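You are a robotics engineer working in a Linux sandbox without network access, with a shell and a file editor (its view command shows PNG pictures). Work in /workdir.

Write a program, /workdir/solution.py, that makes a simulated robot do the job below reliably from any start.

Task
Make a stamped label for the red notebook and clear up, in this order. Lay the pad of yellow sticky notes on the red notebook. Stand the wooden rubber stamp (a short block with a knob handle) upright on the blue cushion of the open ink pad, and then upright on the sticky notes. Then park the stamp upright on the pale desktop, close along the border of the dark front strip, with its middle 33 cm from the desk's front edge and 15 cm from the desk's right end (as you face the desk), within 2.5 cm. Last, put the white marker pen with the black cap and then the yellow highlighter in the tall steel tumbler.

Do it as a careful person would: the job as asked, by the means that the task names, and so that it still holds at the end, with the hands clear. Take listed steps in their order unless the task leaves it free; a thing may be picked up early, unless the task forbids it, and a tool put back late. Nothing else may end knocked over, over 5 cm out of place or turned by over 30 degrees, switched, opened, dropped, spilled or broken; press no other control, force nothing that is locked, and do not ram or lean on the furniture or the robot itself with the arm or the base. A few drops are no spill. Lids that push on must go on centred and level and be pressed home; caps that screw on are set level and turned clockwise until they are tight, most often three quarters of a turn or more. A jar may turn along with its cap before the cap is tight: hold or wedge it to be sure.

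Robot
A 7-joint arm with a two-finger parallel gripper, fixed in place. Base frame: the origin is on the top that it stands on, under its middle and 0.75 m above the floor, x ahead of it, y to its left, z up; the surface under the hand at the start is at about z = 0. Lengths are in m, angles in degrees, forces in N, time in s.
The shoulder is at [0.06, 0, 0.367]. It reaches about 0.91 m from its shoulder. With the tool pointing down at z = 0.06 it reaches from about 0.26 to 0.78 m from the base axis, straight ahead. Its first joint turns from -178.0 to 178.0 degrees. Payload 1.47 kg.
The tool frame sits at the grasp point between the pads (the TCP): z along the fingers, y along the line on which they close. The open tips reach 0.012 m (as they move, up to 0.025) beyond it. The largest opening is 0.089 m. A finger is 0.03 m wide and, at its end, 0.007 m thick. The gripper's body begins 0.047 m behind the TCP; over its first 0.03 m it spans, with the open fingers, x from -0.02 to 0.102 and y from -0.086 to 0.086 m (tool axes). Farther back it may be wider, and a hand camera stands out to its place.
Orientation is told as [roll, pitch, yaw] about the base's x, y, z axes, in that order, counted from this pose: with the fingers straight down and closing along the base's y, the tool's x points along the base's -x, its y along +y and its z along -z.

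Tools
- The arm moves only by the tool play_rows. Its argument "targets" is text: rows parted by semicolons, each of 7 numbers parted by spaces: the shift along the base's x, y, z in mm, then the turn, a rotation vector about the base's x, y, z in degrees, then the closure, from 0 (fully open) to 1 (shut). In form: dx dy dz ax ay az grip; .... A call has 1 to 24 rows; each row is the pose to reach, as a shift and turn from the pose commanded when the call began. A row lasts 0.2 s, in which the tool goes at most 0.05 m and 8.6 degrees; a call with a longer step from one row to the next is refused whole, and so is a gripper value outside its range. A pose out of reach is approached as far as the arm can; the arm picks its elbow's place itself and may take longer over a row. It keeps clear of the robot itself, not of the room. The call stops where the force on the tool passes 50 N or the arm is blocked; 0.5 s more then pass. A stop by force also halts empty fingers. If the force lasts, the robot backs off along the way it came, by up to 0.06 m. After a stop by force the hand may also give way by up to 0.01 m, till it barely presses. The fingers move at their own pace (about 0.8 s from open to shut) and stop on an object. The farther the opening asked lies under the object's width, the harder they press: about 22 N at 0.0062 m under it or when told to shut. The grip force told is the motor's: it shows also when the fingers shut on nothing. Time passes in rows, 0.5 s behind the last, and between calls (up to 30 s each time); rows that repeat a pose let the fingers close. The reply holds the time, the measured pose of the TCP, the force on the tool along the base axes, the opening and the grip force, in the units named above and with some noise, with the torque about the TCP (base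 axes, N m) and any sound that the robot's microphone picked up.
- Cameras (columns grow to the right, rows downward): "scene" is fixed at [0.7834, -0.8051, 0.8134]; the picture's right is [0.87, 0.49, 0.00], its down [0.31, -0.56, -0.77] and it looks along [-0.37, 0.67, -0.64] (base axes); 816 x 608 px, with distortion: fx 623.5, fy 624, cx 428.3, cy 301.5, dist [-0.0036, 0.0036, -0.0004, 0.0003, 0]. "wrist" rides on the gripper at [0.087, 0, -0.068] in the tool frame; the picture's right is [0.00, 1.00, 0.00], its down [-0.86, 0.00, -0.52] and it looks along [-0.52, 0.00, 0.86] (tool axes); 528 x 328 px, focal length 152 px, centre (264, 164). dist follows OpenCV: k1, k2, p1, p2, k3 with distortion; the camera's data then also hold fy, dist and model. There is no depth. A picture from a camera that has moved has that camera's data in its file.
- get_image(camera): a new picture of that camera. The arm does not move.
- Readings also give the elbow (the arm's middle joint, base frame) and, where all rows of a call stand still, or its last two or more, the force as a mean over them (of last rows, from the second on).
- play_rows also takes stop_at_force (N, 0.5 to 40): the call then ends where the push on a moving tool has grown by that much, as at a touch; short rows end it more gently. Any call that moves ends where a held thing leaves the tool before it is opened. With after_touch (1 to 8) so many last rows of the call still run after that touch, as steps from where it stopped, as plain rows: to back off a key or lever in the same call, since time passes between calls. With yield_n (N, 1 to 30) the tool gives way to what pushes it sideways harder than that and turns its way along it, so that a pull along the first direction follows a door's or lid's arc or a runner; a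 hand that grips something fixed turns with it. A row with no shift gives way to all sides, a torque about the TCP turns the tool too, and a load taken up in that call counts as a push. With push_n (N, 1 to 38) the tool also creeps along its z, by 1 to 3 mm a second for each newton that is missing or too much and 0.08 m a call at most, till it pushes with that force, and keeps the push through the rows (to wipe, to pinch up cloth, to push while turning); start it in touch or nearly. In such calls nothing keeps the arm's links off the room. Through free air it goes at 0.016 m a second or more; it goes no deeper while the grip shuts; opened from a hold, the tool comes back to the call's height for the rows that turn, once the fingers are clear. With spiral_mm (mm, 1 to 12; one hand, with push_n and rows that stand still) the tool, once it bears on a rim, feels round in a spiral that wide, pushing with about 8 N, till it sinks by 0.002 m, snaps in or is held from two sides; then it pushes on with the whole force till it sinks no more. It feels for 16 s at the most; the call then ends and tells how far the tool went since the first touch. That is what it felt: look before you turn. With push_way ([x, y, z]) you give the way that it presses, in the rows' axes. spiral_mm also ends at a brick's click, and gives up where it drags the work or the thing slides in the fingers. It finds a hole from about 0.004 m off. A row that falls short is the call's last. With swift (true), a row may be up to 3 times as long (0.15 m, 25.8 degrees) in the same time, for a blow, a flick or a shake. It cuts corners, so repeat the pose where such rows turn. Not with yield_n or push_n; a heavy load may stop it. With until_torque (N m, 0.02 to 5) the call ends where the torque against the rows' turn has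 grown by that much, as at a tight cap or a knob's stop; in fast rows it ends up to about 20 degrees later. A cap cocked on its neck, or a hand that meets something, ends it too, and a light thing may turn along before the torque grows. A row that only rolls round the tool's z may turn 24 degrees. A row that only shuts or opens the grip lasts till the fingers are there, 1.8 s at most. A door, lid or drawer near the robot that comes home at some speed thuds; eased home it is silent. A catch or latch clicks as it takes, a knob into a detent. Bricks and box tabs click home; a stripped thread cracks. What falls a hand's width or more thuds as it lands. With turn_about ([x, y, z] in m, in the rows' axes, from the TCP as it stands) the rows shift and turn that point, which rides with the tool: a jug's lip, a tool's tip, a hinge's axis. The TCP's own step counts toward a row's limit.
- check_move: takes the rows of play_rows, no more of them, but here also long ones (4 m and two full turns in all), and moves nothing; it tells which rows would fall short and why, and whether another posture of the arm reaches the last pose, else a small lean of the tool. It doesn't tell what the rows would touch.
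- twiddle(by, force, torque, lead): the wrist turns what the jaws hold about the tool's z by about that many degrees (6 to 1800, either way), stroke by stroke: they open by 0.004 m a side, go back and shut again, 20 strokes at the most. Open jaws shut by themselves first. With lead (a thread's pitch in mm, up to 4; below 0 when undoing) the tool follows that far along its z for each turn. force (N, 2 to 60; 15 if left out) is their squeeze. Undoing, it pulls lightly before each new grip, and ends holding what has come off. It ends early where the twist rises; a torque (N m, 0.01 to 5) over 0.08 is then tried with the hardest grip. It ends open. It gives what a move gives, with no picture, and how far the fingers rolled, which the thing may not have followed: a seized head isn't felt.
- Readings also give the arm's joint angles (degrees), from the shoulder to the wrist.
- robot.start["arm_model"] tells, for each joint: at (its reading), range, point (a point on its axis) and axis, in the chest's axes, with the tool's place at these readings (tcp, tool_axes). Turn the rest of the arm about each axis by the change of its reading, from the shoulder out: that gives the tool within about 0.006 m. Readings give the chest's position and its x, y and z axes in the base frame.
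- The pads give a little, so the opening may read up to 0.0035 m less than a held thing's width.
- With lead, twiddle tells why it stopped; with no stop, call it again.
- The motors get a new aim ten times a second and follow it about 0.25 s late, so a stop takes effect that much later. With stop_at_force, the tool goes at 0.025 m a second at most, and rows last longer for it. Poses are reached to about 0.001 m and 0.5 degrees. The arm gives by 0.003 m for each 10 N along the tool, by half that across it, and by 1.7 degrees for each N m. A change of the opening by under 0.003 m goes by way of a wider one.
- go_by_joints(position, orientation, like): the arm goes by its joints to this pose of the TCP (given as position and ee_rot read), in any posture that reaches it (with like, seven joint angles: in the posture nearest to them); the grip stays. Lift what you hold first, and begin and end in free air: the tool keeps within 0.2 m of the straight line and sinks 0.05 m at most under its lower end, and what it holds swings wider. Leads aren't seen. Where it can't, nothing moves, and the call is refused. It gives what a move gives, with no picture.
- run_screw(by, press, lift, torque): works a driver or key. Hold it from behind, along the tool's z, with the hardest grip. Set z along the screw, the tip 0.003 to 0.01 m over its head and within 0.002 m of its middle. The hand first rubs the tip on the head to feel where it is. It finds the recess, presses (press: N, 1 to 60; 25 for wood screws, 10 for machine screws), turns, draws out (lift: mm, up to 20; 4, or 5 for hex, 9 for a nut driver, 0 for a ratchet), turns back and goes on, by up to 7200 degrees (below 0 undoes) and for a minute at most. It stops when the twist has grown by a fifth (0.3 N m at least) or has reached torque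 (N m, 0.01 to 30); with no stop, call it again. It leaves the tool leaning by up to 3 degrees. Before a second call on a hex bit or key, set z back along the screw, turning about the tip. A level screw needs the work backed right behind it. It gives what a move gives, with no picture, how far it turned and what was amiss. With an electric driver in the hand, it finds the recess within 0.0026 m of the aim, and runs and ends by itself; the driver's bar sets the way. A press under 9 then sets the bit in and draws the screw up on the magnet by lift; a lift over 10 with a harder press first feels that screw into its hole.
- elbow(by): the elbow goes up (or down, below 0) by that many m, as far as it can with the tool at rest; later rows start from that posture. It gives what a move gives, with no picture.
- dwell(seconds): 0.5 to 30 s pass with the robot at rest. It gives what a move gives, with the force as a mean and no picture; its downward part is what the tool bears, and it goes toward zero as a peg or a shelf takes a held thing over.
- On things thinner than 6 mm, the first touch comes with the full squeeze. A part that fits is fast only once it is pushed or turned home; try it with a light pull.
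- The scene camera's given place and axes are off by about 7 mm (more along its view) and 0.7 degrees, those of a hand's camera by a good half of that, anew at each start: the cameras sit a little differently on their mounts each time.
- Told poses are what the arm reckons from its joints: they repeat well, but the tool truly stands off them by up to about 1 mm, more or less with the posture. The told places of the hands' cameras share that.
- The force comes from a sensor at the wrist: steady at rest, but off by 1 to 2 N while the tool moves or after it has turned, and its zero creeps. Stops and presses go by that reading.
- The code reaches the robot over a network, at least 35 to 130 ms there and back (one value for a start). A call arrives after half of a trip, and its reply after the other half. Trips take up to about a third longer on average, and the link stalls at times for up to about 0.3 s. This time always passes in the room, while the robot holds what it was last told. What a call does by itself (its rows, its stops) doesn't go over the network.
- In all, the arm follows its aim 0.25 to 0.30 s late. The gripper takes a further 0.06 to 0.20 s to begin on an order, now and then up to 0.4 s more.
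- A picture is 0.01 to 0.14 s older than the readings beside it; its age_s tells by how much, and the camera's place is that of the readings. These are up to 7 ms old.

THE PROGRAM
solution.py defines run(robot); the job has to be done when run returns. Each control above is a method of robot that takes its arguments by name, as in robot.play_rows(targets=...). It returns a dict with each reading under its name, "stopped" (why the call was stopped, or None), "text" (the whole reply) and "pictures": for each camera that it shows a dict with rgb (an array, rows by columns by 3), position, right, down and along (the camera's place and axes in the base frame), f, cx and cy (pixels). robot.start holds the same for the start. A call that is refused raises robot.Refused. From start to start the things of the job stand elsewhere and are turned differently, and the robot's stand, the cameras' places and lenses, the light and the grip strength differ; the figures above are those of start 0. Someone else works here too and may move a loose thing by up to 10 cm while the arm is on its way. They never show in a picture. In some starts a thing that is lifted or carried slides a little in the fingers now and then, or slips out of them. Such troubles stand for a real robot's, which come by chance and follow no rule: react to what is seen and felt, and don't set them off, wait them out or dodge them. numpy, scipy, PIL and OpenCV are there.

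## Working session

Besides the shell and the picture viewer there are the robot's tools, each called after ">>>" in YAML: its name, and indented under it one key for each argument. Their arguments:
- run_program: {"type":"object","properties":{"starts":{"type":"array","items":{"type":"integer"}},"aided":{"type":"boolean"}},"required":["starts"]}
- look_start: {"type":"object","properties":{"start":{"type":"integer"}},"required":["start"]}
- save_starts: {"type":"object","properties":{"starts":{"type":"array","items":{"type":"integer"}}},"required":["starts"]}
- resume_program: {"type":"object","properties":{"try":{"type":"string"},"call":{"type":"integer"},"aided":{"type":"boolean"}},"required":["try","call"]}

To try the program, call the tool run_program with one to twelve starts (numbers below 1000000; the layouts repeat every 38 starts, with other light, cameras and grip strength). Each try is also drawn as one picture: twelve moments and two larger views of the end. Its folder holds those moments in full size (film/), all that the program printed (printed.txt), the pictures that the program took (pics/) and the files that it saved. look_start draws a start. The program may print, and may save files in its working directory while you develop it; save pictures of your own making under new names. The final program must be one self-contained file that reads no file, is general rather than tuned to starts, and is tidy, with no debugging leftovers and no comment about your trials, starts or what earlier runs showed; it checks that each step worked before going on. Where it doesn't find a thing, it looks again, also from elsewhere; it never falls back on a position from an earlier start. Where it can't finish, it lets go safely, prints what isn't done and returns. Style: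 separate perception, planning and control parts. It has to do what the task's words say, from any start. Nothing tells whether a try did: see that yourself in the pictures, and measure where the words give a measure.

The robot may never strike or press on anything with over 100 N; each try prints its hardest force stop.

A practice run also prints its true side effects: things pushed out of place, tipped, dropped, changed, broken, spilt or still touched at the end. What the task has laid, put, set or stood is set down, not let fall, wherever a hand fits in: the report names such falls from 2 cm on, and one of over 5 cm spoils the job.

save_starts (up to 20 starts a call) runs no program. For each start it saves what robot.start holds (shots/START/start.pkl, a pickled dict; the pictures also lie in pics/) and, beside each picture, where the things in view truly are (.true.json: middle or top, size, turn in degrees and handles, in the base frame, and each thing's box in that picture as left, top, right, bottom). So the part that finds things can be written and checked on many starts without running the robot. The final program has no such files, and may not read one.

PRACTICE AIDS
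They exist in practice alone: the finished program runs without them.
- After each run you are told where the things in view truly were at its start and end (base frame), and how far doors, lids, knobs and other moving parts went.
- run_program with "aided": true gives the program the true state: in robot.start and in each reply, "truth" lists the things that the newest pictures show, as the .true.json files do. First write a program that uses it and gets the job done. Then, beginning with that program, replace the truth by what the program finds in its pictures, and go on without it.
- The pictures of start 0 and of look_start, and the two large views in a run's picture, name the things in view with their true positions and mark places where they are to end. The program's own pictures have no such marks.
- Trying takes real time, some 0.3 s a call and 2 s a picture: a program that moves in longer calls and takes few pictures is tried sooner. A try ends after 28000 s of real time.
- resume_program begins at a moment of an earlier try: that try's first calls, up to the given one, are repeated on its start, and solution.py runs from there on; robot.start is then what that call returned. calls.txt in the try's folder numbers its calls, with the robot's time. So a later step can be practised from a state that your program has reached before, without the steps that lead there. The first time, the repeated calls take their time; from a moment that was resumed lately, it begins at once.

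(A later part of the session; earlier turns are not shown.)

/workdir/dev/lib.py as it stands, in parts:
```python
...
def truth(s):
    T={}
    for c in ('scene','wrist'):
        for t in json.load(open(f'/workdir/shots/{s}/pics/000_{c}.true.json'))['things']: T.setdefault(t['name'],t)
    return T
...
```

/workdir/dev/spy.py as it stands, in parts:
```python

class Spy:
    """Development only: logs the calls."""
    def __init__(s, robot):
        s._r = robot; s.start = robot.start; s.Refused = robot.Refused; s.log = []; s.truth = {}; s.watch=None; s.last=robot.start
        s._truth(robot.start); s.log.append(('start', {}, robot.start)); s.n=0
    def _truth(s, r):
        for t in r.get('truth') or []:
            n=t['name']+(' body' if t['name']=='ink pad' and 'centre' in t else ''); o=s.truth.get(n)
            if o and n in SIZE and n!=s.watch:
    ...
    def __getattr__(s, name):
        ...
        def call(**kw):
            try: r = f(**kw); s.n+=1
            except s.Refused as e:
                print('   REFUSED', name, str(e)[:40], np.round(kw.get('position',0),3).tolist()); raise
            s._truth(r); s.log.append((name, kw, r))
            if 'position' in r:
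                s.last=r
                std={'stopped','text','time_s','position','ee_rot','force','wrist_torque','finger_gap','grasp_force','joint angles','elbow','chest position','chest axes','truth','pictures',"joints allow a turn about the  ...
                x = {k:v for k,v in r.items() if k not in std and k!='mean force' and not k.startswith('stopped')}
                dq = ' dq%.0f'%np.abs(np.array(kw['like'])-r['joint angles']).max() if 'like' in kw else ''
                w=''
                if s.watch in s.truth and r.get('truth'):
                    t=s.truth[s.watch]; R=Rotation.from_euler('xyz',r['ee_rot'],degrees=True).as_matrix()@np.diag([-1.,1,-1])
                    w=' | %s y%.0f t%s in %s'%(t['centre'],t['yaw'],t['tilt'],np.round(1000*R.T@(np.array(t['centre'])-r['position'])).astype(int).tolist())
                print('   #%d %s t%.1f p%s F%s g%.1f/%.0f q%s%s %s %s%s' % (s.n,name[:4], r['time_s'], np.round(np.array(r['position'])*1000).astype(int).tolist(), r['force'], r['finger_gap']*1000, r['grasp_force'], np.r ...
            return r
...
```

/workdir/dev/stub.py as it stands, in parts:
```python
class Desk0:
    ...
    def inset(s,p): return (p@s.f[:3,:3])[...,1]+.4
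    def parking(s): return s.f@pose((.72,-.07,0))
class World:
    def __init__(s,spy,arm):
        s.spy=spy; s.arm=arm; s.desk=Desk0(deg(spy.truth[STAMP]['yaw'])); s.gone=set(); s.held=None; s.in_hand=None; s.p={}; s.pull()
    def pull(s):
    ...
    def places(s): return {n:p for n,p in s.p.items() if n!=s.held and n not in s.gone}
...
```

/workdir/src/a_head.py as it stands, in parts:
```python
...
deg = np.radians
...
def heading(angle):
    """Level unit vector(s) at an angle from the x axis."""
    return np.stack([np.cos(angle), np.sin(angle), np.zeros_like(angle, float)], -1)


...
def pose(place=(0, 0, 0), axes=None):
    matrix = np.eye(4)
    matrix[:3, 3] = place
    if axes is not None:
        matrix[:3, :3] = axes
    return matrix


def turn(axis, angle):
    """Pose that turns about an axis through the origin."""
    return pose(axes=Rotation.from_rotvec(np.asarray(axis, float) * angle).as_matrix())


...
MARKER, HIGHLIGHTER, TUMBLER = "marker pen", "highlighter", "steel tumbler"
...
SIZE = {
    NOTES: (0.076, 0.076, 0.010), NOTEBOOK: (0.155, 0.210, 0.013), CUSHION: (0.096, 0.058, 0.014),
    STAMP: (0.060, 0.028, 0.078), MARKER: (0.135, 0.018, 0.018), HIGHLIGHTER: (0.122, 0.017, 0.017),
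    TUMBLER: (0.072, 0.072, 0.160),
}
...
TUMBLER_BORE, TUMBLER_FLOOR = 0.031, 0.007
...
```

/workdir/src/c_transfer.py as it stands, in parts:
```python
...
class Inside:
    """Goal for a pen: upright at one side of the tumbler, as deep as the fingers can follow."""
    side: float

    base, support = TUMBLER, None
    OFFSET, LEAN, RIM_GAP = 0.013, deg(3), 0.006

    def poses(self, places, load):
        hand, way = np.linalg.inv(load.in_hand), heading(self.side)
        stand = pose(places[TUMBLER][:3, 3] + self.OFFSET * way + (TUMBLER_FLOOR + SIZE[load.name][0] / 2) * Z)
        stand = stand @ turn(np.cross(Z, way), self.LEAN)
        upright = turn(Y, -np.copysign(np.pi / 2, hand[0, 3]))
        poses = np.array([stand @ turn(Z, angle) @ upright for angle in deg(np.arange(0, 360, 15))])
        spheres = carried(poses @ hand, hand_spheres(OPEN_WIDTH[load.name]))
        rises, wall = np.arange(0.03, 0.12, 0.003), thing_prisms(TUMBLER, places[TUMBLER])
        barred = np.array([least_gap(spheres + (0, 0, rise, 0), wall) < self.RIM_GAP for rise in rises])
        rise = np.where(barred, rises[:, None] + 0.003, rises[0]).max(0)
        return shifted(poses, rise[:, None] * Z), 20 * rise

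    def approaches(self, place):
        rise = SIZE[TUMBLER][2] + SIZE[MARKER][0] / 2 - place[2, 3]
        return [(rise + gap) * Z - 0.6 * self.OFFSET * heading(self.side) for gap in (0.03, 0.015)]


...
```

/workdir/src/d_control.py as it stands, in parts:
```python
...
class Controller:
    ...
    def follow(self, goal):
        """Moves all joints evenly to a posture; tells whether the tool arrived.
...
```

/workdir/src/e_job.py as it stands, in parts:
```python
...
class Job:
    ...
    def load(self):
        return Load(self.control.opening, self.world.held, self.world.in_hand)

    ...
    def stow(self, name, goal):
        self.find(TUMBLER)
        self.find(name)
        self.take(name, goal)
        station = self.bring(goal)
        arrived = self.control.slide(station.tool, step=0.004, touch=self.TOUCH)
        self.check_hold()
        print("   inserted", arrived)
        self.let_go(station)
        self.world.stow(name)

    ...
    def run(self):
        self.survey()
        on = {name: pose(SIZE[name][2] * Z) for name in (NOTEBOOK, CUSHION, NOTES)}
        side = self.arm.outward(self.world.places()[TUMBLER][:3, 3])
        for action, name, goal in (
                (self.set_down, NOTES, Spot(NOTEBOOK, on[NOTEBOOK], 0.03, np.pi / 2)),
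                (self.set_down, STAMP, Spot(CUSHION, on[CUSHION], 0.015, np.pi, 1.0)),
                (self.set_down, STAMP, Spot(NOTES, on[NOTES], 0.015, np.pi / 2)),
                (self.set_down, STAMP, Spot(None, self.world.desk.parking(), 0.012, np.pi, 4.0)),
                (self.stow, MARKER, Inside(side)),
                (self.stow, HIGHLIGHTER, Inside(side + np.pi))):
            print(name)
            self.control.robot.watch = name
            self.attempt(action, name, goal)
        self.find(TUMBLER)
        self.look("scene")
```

>>> run_program:
  starts: [1,2,3,6]
  aided: true

```text
start 1: the program ran to its end; ended at 167 s after 138 calls; force stops 0; side effects: none; picture: runs/010_start1/film.png
truly, at the start (base frame, m): sticky notes middle [0.614, -0.363, 0.005], turned 169.0 degrees; notebook middle [0.58, -0.176, 0.007], turned 32.0 degrees; rubber stamp middle [0.838, -0.18, 0.039], turned 0.0 degrees; ink pad top [0.697, 0.11, 0.014], turned -123.0 degrees; marker pen middle [0.559, 0.094, 0.009], turned 55.0 degrees; steel tumbler middle [0.378, 0.123, 0.08], turned 113.0 degrees; highlighter middle [0.293, -0.232, 0.009], turned 83.0 degrees
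truly, at the end (base frame, m): sticky notes middle [0.579, -0.176, 0.018], turned -148.0 degrees; notebook middle [0.58, -0.176, 0.007], turned 32.0 degrees; rubber stamp middle [0.72, -0.071, 0.039], turned 0.0 degrees; ink pad top [0.697, 0.11, 0.014], turned -123.0 degrees; desk right wing top [0.1, 0.02, 0.0], turned 0.0 degrees; marker pen middle [0.392, 0.128, 0.072], turned -166.0 degrees; steel tumbler middle [0.378, 0.123, 0.08], turned 113.0 degrees; highlighter middle [0.382, 0.112, 0.065], turned -22.0 degrees; rechargeable cell middle [0.488, 0.184, 0.007], turned 5.0 degrees; rechargeable cell middle [0.467, 0.199, 0.007], turned -6.0 degrees; disc write button middle [0.244, 0.2, 0.032], slid to -0.0 (shut 0.0, open 0.002); rechargeable cell middle [0.523, 0.21, 0.007], turned -9.0 degrees; battery charger middle [0.4, 0.289, 0.012], turned 0.0 degrees; rechargeable cell middle [0.507, 0.3, 0.007], turned 24.0 degrees; disc writer lid middle [0.19, 0.293, 0.048], turned to -0.0 degrees (shut 0.0, open 100.0); disc writer middle [0.19, 0.286, 0.022], turned 0.0 degrees
truly, parts that move: disc write button slides from 0 (shut) to 2 (open) mm: -0 at the start, -0 to -0 on the way, -0 at the end; black disc case lid turns from 0 (shut) to 170 (open) degrees: -0 at the start, -0 to -0 on the way, -0 at the end; right charger spring contact slides from 0 (shut) to 4 (open) mm: -0 at the start, -0 to -0 on the way, -0 at the end; left charger spring contact slides from 0 (shut) to 4 (open) mm: -0 at the start, -0 to -0 on the way, -0 at the end; white disc case lid turns from 0 (shut) to 170 (open) degrees: -0 at the start, -0 to -0 on the way, -0 at the end; disc writer lid turns from 0 (shut) to 100 (open) degrees: -0 at the start, -0 to -0 on the way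, -0 at the end
ved [0.392, 0.115, 0.352]
   REFUSED go_by_joints it found no way there; nothing moved [0.419, 0.139, 0.319]
   REFUSED go_by_joints it found no way there; nothing moved [0.582, 0.104, 0.183]
   #112 go_b t145.2 p[372, -164, 108] F[-0.1, -0.5, -0.2] g16.9/27 q[1, 20, -3, 146, 107, -21, -19] dq2   | [0.375, -0.204, 0.08] y91 t12 in [27, 0, 41]
   REFUSED go_by_joints it found no way there; nothing moved [0.392, 0.115, 0.352]
   REFUSED go_by_joints it found no way there; nothing moved [0.419, 0.139, 0.319]
   REFUSED go_by_joints it found no way there; nothing moved [0.582, 0.104, 0.183]
   #113 go_b t146.3 p[440, -130, 103] F[-0.7, 0.1, -0.3] g16.9/28 q[7, 20, -8, 142, 100, -9, -15] dq2   | [0.452, -0.164, 0.071] y100 t22 in [27, 0, 41]
   REFUSED go_by_joints it found no way there; nothing moved [0.392, 0.115, 0.352]
   REFUSED go_by_joints it found no way there; nothing moved [0.419, 0.139, 0.319]
   REFUSED go_by_joints it found no way there; nothing moved [0.568, 0.138, 0.205]
   #114 go_b t147.5 p[496, -86, 108] F[-1.2, 0.0, -0.1] g16.9/27 q[6, 20, -6, 138, 94, 1, -14] dq1   | [0.516, -0.114, 0.072] y110 t32 in [27, 0, 41]
   #115 go_b t151.1 p[392, 114, 352] F[-2.6, -1.1, -0.2] g16.9/28 q[20, 21, -18, 96, 23, 120, 15] dq3   | [0.373, 0.121, 0.308] y-158 t87 in [26, 0, 41]
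   #116 go_b t152.0 p[393, 114, 302] F[-3.0, -0.8, -0.3] g16.9/28 q[20, 24, -18, 100, 23, 114, 12] dq1   | [0.374, 0.121, 0.258] y-155 t88 in [26, 0, 40]
   #119 go_b t153.6 p[390, 132, 302] F[-2.1, -1.0, 0.1] g16.9/28 q[24, 28, 1, 92, -5, 117, -4] dq0   | [0.373, 0.121, 0.257] y-158 t87 in [27, 0, 41]
   #122 play t154.6 p[390, 132, 302] F[-1.9, -1.1, -0.3] g16.9/27 q[24, 28, 1, 92, -5, 117, -4]   | [0.373, 0.121, 0.257] y-158 t87 in [27, 0, 41]
   #123 play t160.0 p[384, 128, 206] F[0.1, 0.3, 0.2] g16.9/28 q[24, 34, 2, 98, -5, 104, -3]   | [0.367, 0.118, 0.162] y-159 t87 in [27, 0, 40]
   #124 play t161.4 p[382, 129, 191] F[0.3, -0.3, -0.4] g16.9/28 q[24, 36, 2, 99, -5, 102, -3]   | [0.366, 0.118, 0.146] y-158 t87 in [27, 1, 41]
   inserted True
   #125 play t162.6 p[383, 129, 191] F[-0.1, -0.3, -0.2] g35.6/0 q[24, 36, 2, 99, -5, 102, -3]   | [0.377, 0.119, 0.065] y0 t98 in [100, 4, 76]
   #126 play t164.0 p[433, 158, 229] F[-0.3, -0.3, -0.1] g35.6/0 q[24, 43, 2, 79, -5, 115, -3]   | [0.382, 0.112, 0.065] y-22 t99 in [101, 13, 145]
   #127 go_b t167.3 p[396, 76, 262] F[0.5, 1.4, 0.6] g35.6/0 q[-1, -12, 0, 142, 26, 62, -127] dq0   | [0.382, 0.112, 0.065] y-22 t99 in [-48, -1, 194]

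start 2: the program ran to its end; ended at 208 s after 152 calls; force stops 0; side effects: none; picture: runs/010_start2/film.png
truly, at the start (base frame, m): sticky notes middle [0.871, -0.123, 0.005], turned 9.0 degrees; notebook middle [0.486, -0.223, 0.007], turned -63.0 degrees; rubber stamp middle [0.844, -0.247, 0.039], turned 0.0 degrees; ink pad top [0.649, 0.071, 0.014], turned -109.0 degrees; marker pen middle [0.378, 0.079, 0.009], turned 113.0 degrees; steel tumbler middle [0.524, -0.026, 0.08], turned 124.0 degrees; highlighter middle [0.159, -0.222, 0.009], turned 71.0 degrees
truly, at the end (base frame, m): sticky notes middle [0.487, -0.224, 0.018], turned -143.0 degrees; notebook middle [0.486, -0.223, 0.007], turned -63.0 degrees; rubber stamp middle [0.721, -0.07, 0.039], turned 175.0 degrees; ink pad top [0.649, 0.07, 0.014], turned -109.0 degrees; marker pen middle [0.504, -0.017, 0.072], turned -76.0 degrees; steel tumbler middle [0.524, -0.026, 0.08], turned 124.0 degrees; highlighter middle [0.544, -0.036, 0.065], turned 37.0 degrees; rechargeable cell middle [0.488, 0.184, 0.007], turned 5.0 degrees; ink pad middle [0.683, 0.059, 0.008], turned -109.0 degrees; rechargeable cell middle [0.467, 0.199, 0.007], turned -6.0 degrees; rechargeable cell middle [0.523, 0.21, 0.007], turned -9.0 degrees; disc write button middle [0.244, 0.2, 0.032], slid to -0.0 (shut 0.0, open 0.002); battery charger middle [0.4, 0.289, 0.012], turned 0.0 degrees; black disc case lid middle [0.63, 0.26, 0.009], turned to -0.0 degrees (shut 0.0, open 170.0); blank disc middle [0.63, 0.26, 0.005], turned 20.0 degrees; rechargeable cell middle [0.507, 0.3, 0.007], turned 24.0 degrees
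truly, parts that move: disc write button slides from 0 (shut) to 2 (open) mm: -0 at the start, -0 to -0 on the way, -0 at the end; black disc case lid turns from 0 (shut) to 170 (open) degrees: -0 at the start, -0 to -0 on the way, -0 at the end; right charger spring contact slides from 0 (shut) to 4 (open) mm: -0 at the start, -0 to -0 on the way, -0 at the end; white disc case lid turns from 0 (shut) to 170 (open) degrees: -0 at the start, -0 to -0 on the way, -0 at the end; disc writer lid turns from 0 (shut) to 100 (open) degrees: -0 at the start, -0 to -0 on the way, -0 at the end
   | [0.159, -0.222, 0.009] y71 t0 in [-382, 216, 101]
   #131 go_b t178.7 p[114, -242, 128] F[1.7, 0.0, -1.6] g35.6/0 q[-87, -7, -5, 164, 36, 40, -147] dq6   | [0.159, -0.222, 0.009] y71 t0 in [-5, 0, 129]
   #133 go_b t181.5 p[134, -296, 93] F[1.9, -0.4, -1.3] g35.6/0 q[-139, 31, 52, 138, -15, 52, -143] dq2   | [0.159, -0.222, 0.009] y71 t0 in [26, 0, 112]
   #135 play t182.5 p[134, -296, 92] F[1.7, -0.4, -1.3] g35.6/0 q[-139, 31, 52, 138, -15, 52, -144]   | [0.159, -0.222, 0.009] y71 t0 in [26, 0, 111]
   #136 play t186.1 p[145, -263, 32] F[0.1, 0.4, -0.3] g35.6/0 q[-131, 38, 42, 142, -23, 40, -138]   | [0.159, -0.222, 0.009] y71 t0 in [26, 0, 41]
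   #138 play t187.4 p[145, -263, 31] F[0.2, 0.3, -0.4] g15.5/28 q[-131, 38, 42, 142, -23, 40, -138]   | [0.159, -0.222, 0.009] y71 t1 in [26, 0, 41]
   #139 play t188.6 p[145, -263, 76] F[0.2, 0.1, -0.6] g15.5/28 q[-138, 30, 52, 145, -16, 46, -142]   | [0.159, -0.222, 0.054] y71 t1 in [26, 0, 41]
   #141 go_b t191.8 p[377, -271, 269] F[0.3, -0.2, -0.3] g15.5/28 q[-97, 20, 44, 113, 20, 80, -37] dq3   | [0.409, -0.253, 0.236] y2 t54 in [27, 0, 42]
   #142 go_b t194.3 p[511, -46, 301] F[-0.3, 0.0, -0.5] g15.5/28 q[-55, 11, 25, 124, 56, 77, 44] dq1   | [0.519, -0.025, 0.258] y-6 t91 in [26, 0, 41]
   #145 play t195.5 p[511, -47, 301] F[-0.6, 0.0, -0.6] g15.5/28 q[-55, 11, 25, 124, 56, 77, 44]   | [0.52, -0.025, 0.258] y-7 t91 in [26, -1, 42]
   MOVED marker pen [ 0.517 -0.024  0.071] -12.0 -> [ 0.512 -0.022  0.073] -13.0
   MOVED steel tumbler [ 0.524 -0.026  0.08 ] 124.0 -> [ 0.519 -0.024  0.082] 124.0
   #146 play t200.9 p[504, -47, 208] F[1.0, -0.2, 0.1] g15.5/28 q[-53, 22, 23, 126, 56, 67, 34]   | [0.512, -0.025, 0.165] y-6 t91 in [27, 0, 42]
   MOVED marker pen [ 0.512 -0.022  0.073] -13.0 -> [ 0.506 -0.02   0.073] -13.0
   #147 play t202.3 p[503, -46, 193] F[-0.5, -0.3, -0.4] g15.5/28 q[-52, 24, 23, 126, 56, 66, 33]   | [0.512, -0.025, 0.149] y-7 t91 in [27, -1, 41]
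   inserted True
   MOVED steel tumbler [ 0.516 -0.023  0.083] 124.0 -> [ 0.524 -0.026  0.08 ] 124.0
   #148 play t203.6 p[503, -46, 193] F[-0.5, -0.2, -0.2] g35.6/0 q[-52, 24, 23, 126, 56, 66, 33]   | [0.544, -0.036, 0.065] y-105 t90 in [103, -29, 82]
   #149 play t205.0 p[486, -105, 227] F[-0.1, 0.0, -0.4] g35.6/0 q[-56, 21, 19, 122, 50, 75, 35]   | [0.544, -0.036, 0.065] y37 t90 in [102, -30, 152]
   #150 go_b t207.9 p[474, -23, 261] F[0.2, 0.2, -0.5] g35.6/0 q[-4, -18, 0, 157, 0, 16, 0] dq0   | [0.544, -0.036, 0.065] y37 t90 in [-19, 9, 208]

start 3: the program ran to its end; ended at 170 s after 129 calls; force stops 0; side effects: none; picture: runs/010_start3/film.png
truly, at the start (base frame, m): sticky notes middle [0.888, -0.133, 0.005], turned -98.0 degrees; notebook middle [0.556, -0.139, 0.007], turned -115.0 degrees; rubber stamp middle [0.752, -0.175, 0.039], turned 0.0 degrees; ink pad top [0.693, 0.027, 0.014], turned -3.0 degrees; desk right wing top [0.1, 0.02, 0.0], turned 0.0 degrees; marker pen middle [0.273, 0.06, 0.009], turned 151.0 degrees; steel tumbler middle [0.506, 0.037, 0.08], turned -104.0 degrees; highlighter middle [0.233, -0.301, 0.009], turned 132.0 degrees
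truly, at the end (base frame, m): sticky notes middle [0.556, -0.139, 0.018], turned 145.0 degrees; notebook middle [0.556, -0.139, 0.007], turned -115.0 degrees; rubber stamp middle [0.72, -0.07, 0.039], turned 0.0 degrees; ink pad top [0.694, 0.027, 0.014], turned -3.0 degrees; desk right wing top [0.1, 0.02, 0.0], turned 0.0 degrees; marker pen middle [0.518, 0.043, 0.072], turned 54.0 degrees; steel tumbler middle [0.506, 0.037, 0.08], turned -104.0 degrees; highlighter middle [0.496, 0.038, 0.065], turned 152.0 degrees; rechargeable cell middle [0.488, 0.184, 0.007], turned 5.0 degrees; rechargeable cell middle [0.467, 0.199, 0.007], turned -6.0 degrees; rechargeable cell middle [0.523, 0.21, 0.007], turned -9.0 degrees; ink pad middle [0.696, 0.063, 0.008], turned -3.0 degrees; disc write button middle [0.244, 0.2, 0.032], slid to -0.0 (shut 0.0, open 0.002); battery charger middle [0.4, 0.289, 0.012], turned 0.0 degrees; right charger spring contact middle [0.418, 0.306, 0.02], slid to -0.0 (shut 0.0, open 0.004); left charger spring contact middle [0.382, 0.306, 0.02], slid to -0.0 (shut 0.0, open 0.004)
truly, parts that move: right charger spring contact slides from 0 (shut) to 4 (open) mm: -0 at the start, -0 to -0 on the way, -0 at the end; disc write button slides from 0 (shut) to 2 (open) mm: -0 at the start, -0 to -0 on the way, -0 at the end; white disc case lid turns from 0 (shut) to 170 (open) degrees: -0 at the start, -0 to -0 on the way, -0 at the end; black disc case lid turns from 0 (shut) to 170 (open) degrees: -0 at the start, -0 to -0 on the way, -0 at the end; left charger spring contact slides from 0 (shut) to 4 (open) mm: -0 at the start, -0 to -0 on the way, -0 at the end; disc writer lid turns from 0 (shut) to 100 (open) degrees: -0 at the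 start, -0 to -0 on the way, -0 at the end
6/0 q[-51, 7, 22, 140, 69, 62, 42]   | [0.518, 0.043, 0.072] y54 t90 in [90, 0, 154]
highlighter
   #103 go_b t133.0 p[456, 32, 261] F[-0.1, -0.2, 1.2] g35.6/0 q[4, -22, 0, 160, 0, 16, 0] dq0   | [0.233, -0.301, 0.009] y132 t0 in [-333, 314, 124]
   #105 go_b t136.7 p[190, -326, 128] F[0.2, -0.1, 1.5] g35.6/0 q[-74, 8, -5, 145, 38, 41, -141] dq5   | [0.233, -0.301, 0.009] y132 t0 in [-4, 0, 129]
   #107 go_b t143.7 p[285, -359, 91] F[0.6, 0.0, 0.3] g35.6/0 q[-14, 50, -48, 106, 30, 73, 150] dq0   | [0.233, -0.301, 0.009] y132 t0 in [27, 0, 110]
   #109 play t144.6 p[285, -359, 91] F[0.5, 0.1, 0.3] g35.6/0 q[-14, 50, -48, 106, 30, 73, 150]   | [0.233, -0.301, 0.009] y132 t0 in [26, 0, 110]
   #110 play t148.0 p[262, -334, 31] F[0.1, 0.1, 0.3] g35.6/0 q[-14, 54, -44, 112, 35, 64, 147]   | [0.233, -0.301, 0.009] y132 t0 in [27, 0, 41]
   #112 play t149.4 p[262, -333, 31] F[-0.1, 0.0, 1.0] g15.5/28 q[-14, 54, -44, 113, 35, 64, 147]   | [0.233, -0.301, 0.009] y132 t1 in [27, 0, 41]
   #113 play t150.6 p[262, -333, 76] F[0.2, -0.1, 0.0] g15.5/28 q[-11, 48, -49, 114, 31, 68, 148]   | [0.234, -0.301, 0.054] y132 t1 in [26, 1, 41]
   #115 go_b t152.9 p[486, -182, 198] F[-0.6, -0.3, -1.0] g15.5/28 q[-10, 45, -32, 84, 33, 102, 90] dq1   | [0.45, -0.174, 0.165] y-164 t55 in [26, 0, 41]
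   #116 go_b t154.9 p[514, 21, 302] F[-1.1, -0.4, -1.0] g15.5/28 q[-3, 39, -15, 78, 36, 118, 24] dq2   | [0.5, 0.038, 0.257] y17 t89 in [27, 0, 42]
   #119 go_b t156.2 p[518, 26, 302] F[-1.0, 0.0, -1.0] g15.5/28 q[-2, 46, -12, 63, 28, 126, 19] dq3   | [0.501, 0.038, 0.257] y15 t88 in [27, -1, 42]
   #122 play t157.2 p[518, 25, 302] F[-1.0, -0.2, -0.9] g15.5/27 q[-2, 46, -12, 63, 28, 126, 19]   | [0.5, 0.038, 0.256] y15 t88 in [27, -1, 43]
   #123 play t162.6 p[511, 24, 208] F[-0.1, 0.1, -0.3] g15.5/28 q[-1, 50, -12, 72, 26, 114, 14]   | [0.494, 0.037, 0.163] y15 t88 in [27, -1, 42]
   #124 play t164.0 p[509, 25, 194] F[-0.2, -0.3, 0.0] g15.5/28 q[-1, 52, -12, 72, 26, 113, 13]   | [0.492, 0.037, 0.148] y15 t88 in [27, 0, 42]
   inserted True
   #125 play t165.2 p[509, 25, 194] F[-0.1, -0.3, 0.2] g35.6/0 q[-1, 52, -12, 72, 26, 113, 13]  {'heard': 'thud'} | [0.497, 0.039, 0.065] y-147 t91 in [99, -2, 84]
   #126 play t166.6 p[561, -6, 231] F[0.0, -0.6, -0.7] g35.6/0 q[-8, 68, -9, 36, 28, 131, 21]   | [0.496, 0.038, 0.065] y152 t90 in [98, 0, 155]
   #127 go_b t169.8 p[456, 33, 262] F[0.6, 0.4, 1.5] g35.6/0 q[4, -22, 0, 160, 0, 16, 0] dq0   | [0.496, 0.038, 0.065] y152 t90 in [-47, -2, 196]

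start 6: the program ran to its end; ended at 79 s after 69 calls; force stops 0; side effects: none; picture: runs/010_start6/film.png
truly, at the start (base frame, m): sticky notes middle [0.84, -0.233, 0.005], turned -35.0 degrees; notebook middle [0.642, -0.182, 0.007], turned 174.0 degrees; rubber stamp middle [0.783, -0.077, 0.039], turned 0.0 degrees; ink pad top [0.609, 0.074, 0.014], turned -164.0 degrees; marker pen middle [0.231, -0.015, 0.009], turned 64.0 degrees; steel tumbler middle [0.337, 0.128, 0.08], turned 37.0 degrees; highlighter middle [0.278, -0.16, 0.009], turned 96.0 degrees
truly, at the end (base frame, m): sticky notes middle [0.643, -0.182, 0.018], turned -96.0 degrees; notebook middle [0.642, -0.182, 0.007], turned 174.0 degrees; rubber stamp middle [0.642, -0.182, 0.062], turned -6.0 degrees; ink pad top [0.609, 0.074, 0.014], turned -164.0 degrees; marker pen middle [0.231, -0.015, 0.009], turned 64.0 degrees; steel tumbler middle [0.337, 0.128, 0.08], turned 37.0 degrees; highlighter middle [0.278, -0.16, 0.009], turned 96.0 degrees; ink pad middle [0.619, 0.039, 0.008], turned -164.0 degrees; rechargeable cell middle [0.488, 0.184, 0.007], turned 5.0 degrees; rechargeable cell middle [0.523, 0.21, 0.007], turned -9.0 degrees; rechargeable cell middle [0.467, 0.199, 0.007], turned -6.0 degrees
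truly, parts that move: disc write button slides from 0 (shut) to 2 (open) mm: -0 at the start, -0 to -0 on the way, -0 at the end; black disc case lid turns from 0 (shut) to 170 (open) degrees: -0 at the start, -0 to -0 on the way, -0 at the end; right charger spring contact slides from 0 (shut) to 4 (open) mm: -0 at the start, -0 to -0 on the way, -0 at the end; left charger spring contact slides from 0 (shut) to 4 (open) mm: -0 at the start, -0 to -0 on the way, -0 at the end; white disc case lid turns from 0 (shut) to 170 (open) degrees: -0 at the start, -0 to -0 on the way, -0 at the end
50.9 p[607, 75, 96] F[0.0, -0.4, 0.0] g28.8/23 q[7, 31, 0, 123, -8, 11, 14]   | [0.609, 0.075, 0.066] y16 t1 in [-6, 0, 29]
   #44 play t53.7 p[607, 74, 83] F[0.1, 0.1, 0.2] g28.8/23 q[7, 33, 0, 122, -8, 10, 14] stopped in row 11: the force on the tool changed by as much   | [0.609, 0.075, 0.053] y16 t1 in [-6, 0, 30]
   #45 play t55.0 p[607, 74, 83] F[-0.1, 0.1, -0.1] g62.3/0 q[7, 33, 0, 122, -8, 10, 14]   | [0.609, 0.074, 0.053] y16 t0 in [-6, 1, 29]
   #46 play t56.4 p[589, 74, 151] F[0.1, 0.1, -0.3] g62.3/0 q[6, 21, 2, 128, -7, 17, 13]   | [0.609, 0.074, 0.053] y16 t0 in [-5, 1, 100]
rubber stamp
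   #48 go_b t60.4 p[609, 74, 154] F[0.0, 0.0, 0.1] g62.3/0 q[8, 29, 0, 108, 0, 43, 128] dq1   | [0.609, 0.074, 0.053] y16 t0 in [0, 0, 101]
   #50 play t61.4 p[609, 74, 154] F[0.2, -0.1, 0.2] g62.3/0 q[8, 29, 0, 108, 0, 43, 128]   | [0.609, 0.074, 0.053] y16 t0 in [0, 0, 101]
   #51 play t64.9 p[608, 74, 84] F[-0.1, 0.0, -0.1] g62.3/0 q[8, 37, 0, 108, 0, 34, 128]   | [0.609, 0.074, 0.053] y16 t0 in [-1, 0, 31]
   #53 play t66.2 p[609, 74, 84] F[0.2, 0.0, 0.1] g28.8/23 q[8, 37, 0, 108, 0, 34, 128]   | [0.609, 0.075, 0.053] y16 t0 in [-1, 0, 31]
   #54 play t67.5 p[609, 74, 129] F[-0.1, 0.0, -0.7] g28.8/23 q[8, 32, -1, 108, 1, 40, 127]   | [0.609, 0.074, 0.099] y16 t0 in [0, 0, 30]
   #56 go_b t69.0 p[642, -182, 142] F[0.1, -0.4, -0.4] g28.8/23 q[-17, 40, -1, 92, 0, 48, 125] dq1   | [0.642, -0.182, 0.112] y-6 t1 in [-1, 0, 30]
   #59 play t70.1 p[642, -182, 143] F[0.0, 0.0, -0.4] g28.8/23 q[-16, 39, -1, 92, 0, 48, 125]   | [0.642, -0.181, 0.112] y-6 t0 in [-1, 1, 31]
   #60 play t71.3 p[642, -182, 105] F[0.1, -0.1, 0.1] g28.8/23 q[-16, 43, -1, 93, 1, 44, 124]   | [0.642, -0.181, 0.074] y-6 t1 in [-1, 0, 31]
   #61 play t74.1 p[642, -182, 93] F[0.3, 0.0, 0.3] g28.8/23 q[-16, 45, -1, 92, 1, 43, 124] stopped in row 11: the force on the tool changed by as much   | [0.642, -0.181, 0.062] y-6 t0 in [-1, 1, 31]
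   #62 play t75.4 p[642, -182, 92] F[0.0, 0.1, 0.0] g62.3/0 q[-16, 45, -1, 92, 1, 43, 124]   | [0.642, -0.182, 0.062] y-6 t0 in [0, 0, 31]
   #63 play t76.8 p[641, -181, 162] F[0.1, 0.2, -0.4] g62.3/0 q[-16, 37, -2, 92, 1, 50, 124]   | [0.642, -0.182, 0.062] y-6 t0 in [0, -1, 100]
rubber stamp
Trouble: there is no way to take the rubber stamp
Trouble: there is no way to take the rubber stamp
Trouble: there is no way to take the rubber stamp
Trouble: there is no way to take the rubber stamp
Trouble: there is no way to take the rubber stamp
GAVE UP too many tries
```

```bash
cd /workdir && python - <<'EOF'
p='/workdir/dev/spy.py'; s=open(p).read()
s=s.replace("class Spy:","import builtins\n_trace=open('trace.txt','w')\ndef trace(*a): builtins.print(*a,file=_trace,flush=True)\ndef print(*a): trace(*a); builtins.print(*a)\nclass Spy:")
s=s.replace("print('   REFUSED'","trace('   REFUSED'").replace("print('   #%d %s t","trace('   #%d %s t")
open(p,'w').write(s)
p='/workdir/dev/stub.py'; s=open(p).read()
s=s.replace("def parking(s): return s.f@pose((.72,-.07,0))","def parking(s): return s.f@pose((s.x,-.07,0))").replace("s.gone=set();","s.gone=set(); w=spy.truth.get('desk right wing'); s.desk.x=.7+(np.array(w['top'])@s.desk.f[:3,0]) if w else .77;")
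open(p,'w').write(s)
p='/workdir/src/e_job.py'; s=open(p).read()
s=s.replace("            print(name)\n","            trace(name)\n").replace('        print("   inserted", arrived)','        if not arrived: print("   insertion stopped")')
s=s.replace("Inside(side)),","Inside(side, -0.007, 0.015)),").replace("Inside(side + np.pi))):","Inside(side + np.pi, 0.014, 0.012))):")
open(p,'w').write(s)
p='/workdir/src/c_transfer.py'; s=open(p).read()
s=s.replace('''    """Goal for a pen: upright at one side of the tumbler, as deep as the fingers can follow."""
    side: float

    base, support = TUMBLER, None
    OFFSET, LEAN, RIM_GAP = 0.013, deg(3), 0.006
''','''    """Goal for a pen: in the tumbler as deep as the fingers can follow, its ends off to one side."""
    side: float
    lower_offset: float
    upper_offset: float

    base, support = TUMBLER, None
    RIM_GAP = 0.006
''')
s=s.replace('''        hand, way = np.linalg.inv(load.in_hand), heading(self.side)
        stand = pose(places[TUMBLER][:3, 3] + self.OFFSET * way + (TUMBLER_FLOOR + SIZE[load.name][0] / 2) * Z)
        stand = stand @ turn(np.cross(Z, way), self.LEAN)
''','''        hand, way, length = np.linalg.inv(load.in_hand), heading(self.side), SIZE[load.name][0]
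        stand = (pose(places[TUMBLER][:3, 3] + self.lower_offset * way + TUMBLER_FLOOR * Z)
                 @ turn(np.cross(Z, way), (self.upper_offset - self.lower_offset) / length) @ pose(length / 2 * Z))
''')
s=s.replace("0.6 * self.OFFSET * heading","0.6 * self.lower_offset * heading")
open(p,'w').write(s)
EOF
grep -A14 '^marker pen' runs/010_start2/printed.txt | tail -3 | cut -c1-200; grep -B6 -A3 -m1 inserted runs/010_start2/printed.txt | cut -c1-200; grep -c REFUSED runs/010_*/printed.txt; grep -h MOVED runs/010_*/printed.txt
cat src/a_head.py src/c_plan.py src/c_transfer.py src/d_control.py src/e_job.py dev/spy.py dev/stub.py > solution.py
```

```text
   #123 play t160.2 p[527, -9, 309] F[-1.3, 0.4, 0.8] g16.6/28 q[73, 32, -47, 123, -64, 80, -41]   | [0.53, -0.026, 0.258] y178 t89 in [51, 1, 18]
   #124 play t165.6 p[533, -11, 215] F[0.0, -0.3, 0.0] g16.6/28 q[66, 46, -40, 119, -59, 74, -34]   | [0.536, -0.026, 0.163] y169 t89 in [51, 2, 17]
   #125 play t167.8 p[535, -10, 183] F[0.0, 0.5, -0.6] g16.6/28 q[64, 51, -37, 116, -57, 72, -32]   | [0.538, -0.026, 0.131] y169 t89 in [52, 1, 17]
   #117 play t153.3 p[398, 32, 71] F[0.0, -0.1, 0.1] g16.6/28 q[9, 14, -3, 155, 4, 11, -110]   | [0.379, 0.079, 0.055] y113 t0 in [51, 1, 16]
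   #119 go_b t157.2 p[527, -10, 429] F[-1.4, 0.7, 1.0] g16.6/28 q[87, 17, -61, 122, -70, 89, -53] dq3   | [0.531, -0.027, 0.377] y174 t89 in [51, 1, 18]
   #120 go_b t159.1 p[527, -9, 309] F[-1.7, 0.5, 0.8] g16.6/28 q[73, 32, -47, 124, -64, 80, -41] dq2   | [0.53, -0.026, 0.258] y178 t89 in [51, 1, 18]
   #123 play t160.2 p[527, -9, 309] F[-1.3, 0.4, 0.8] g16.6/28 q[73, 32, -47, 123, -64, 80, -41]   | [0.53, -0.026, 0.258] y178 t89 in [51, 1, 18]
   #124 play t165.6 p[533, -11, 215] F[0.0, -0.3, 0.0] g16.6/28 q[66, 46, -40, 119, -59, 74, -34]   | [0.536, -0.026, 0.163] y169 t89 in [51, 2, 17]
   #125 play t167.8 p[535, -10, 183] F[0.0, 0.5, -0.6] g16.6/28 q[64, 51, -37, 116, -57, 72, -32]   | [0.538, -0.026, 0.131] y169 t89 in [52, 1, 17]
   inserted True
   #126 play t169.0 p[535, -10, 183] F[0.2, 0.5, -0.4] g35.6/0 q[64, 51, -37, 116, -57, 72, -32]   | [0.517, -0.024, 0.071] y-12 t98 in [113, -15, 11]
   #127 play t170.5 p[516, 57, 184] F[0.1, 0.3, -0.3] g35.6/0 q[68, 52, -34, 111, -51, 80, -35]   | [0.517, -0.024, 0.071] y-12 t98 in [112, -15, 81]
highlighter
runs/010_start1/printed.txt:9
runs/010_start2/printed.txt:0
runs/010_start3/printed.txt:0
runs/010_start6/printed.txt:0
   MOVED marker pen [ 0.517 -0.024  0.071] -12.0 -> [ 0.512 -0.022  0.073] -13.0
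   MOVED steel tumbler [ 0.524 -0.026  0.08 ] 124.0 -> [ 0.519 -0.024  0.082] 124.0
   MOVED marker pen [ 0.512 -0.022  0.073] -13.0 -> [ 0.506 -0.02   0.073] -13.0
   MOVED steel tumbler [ 0.516 -0.023  0.083] 124.0 -> [ 0.524 -0.026  0.08 ] 124.0
```

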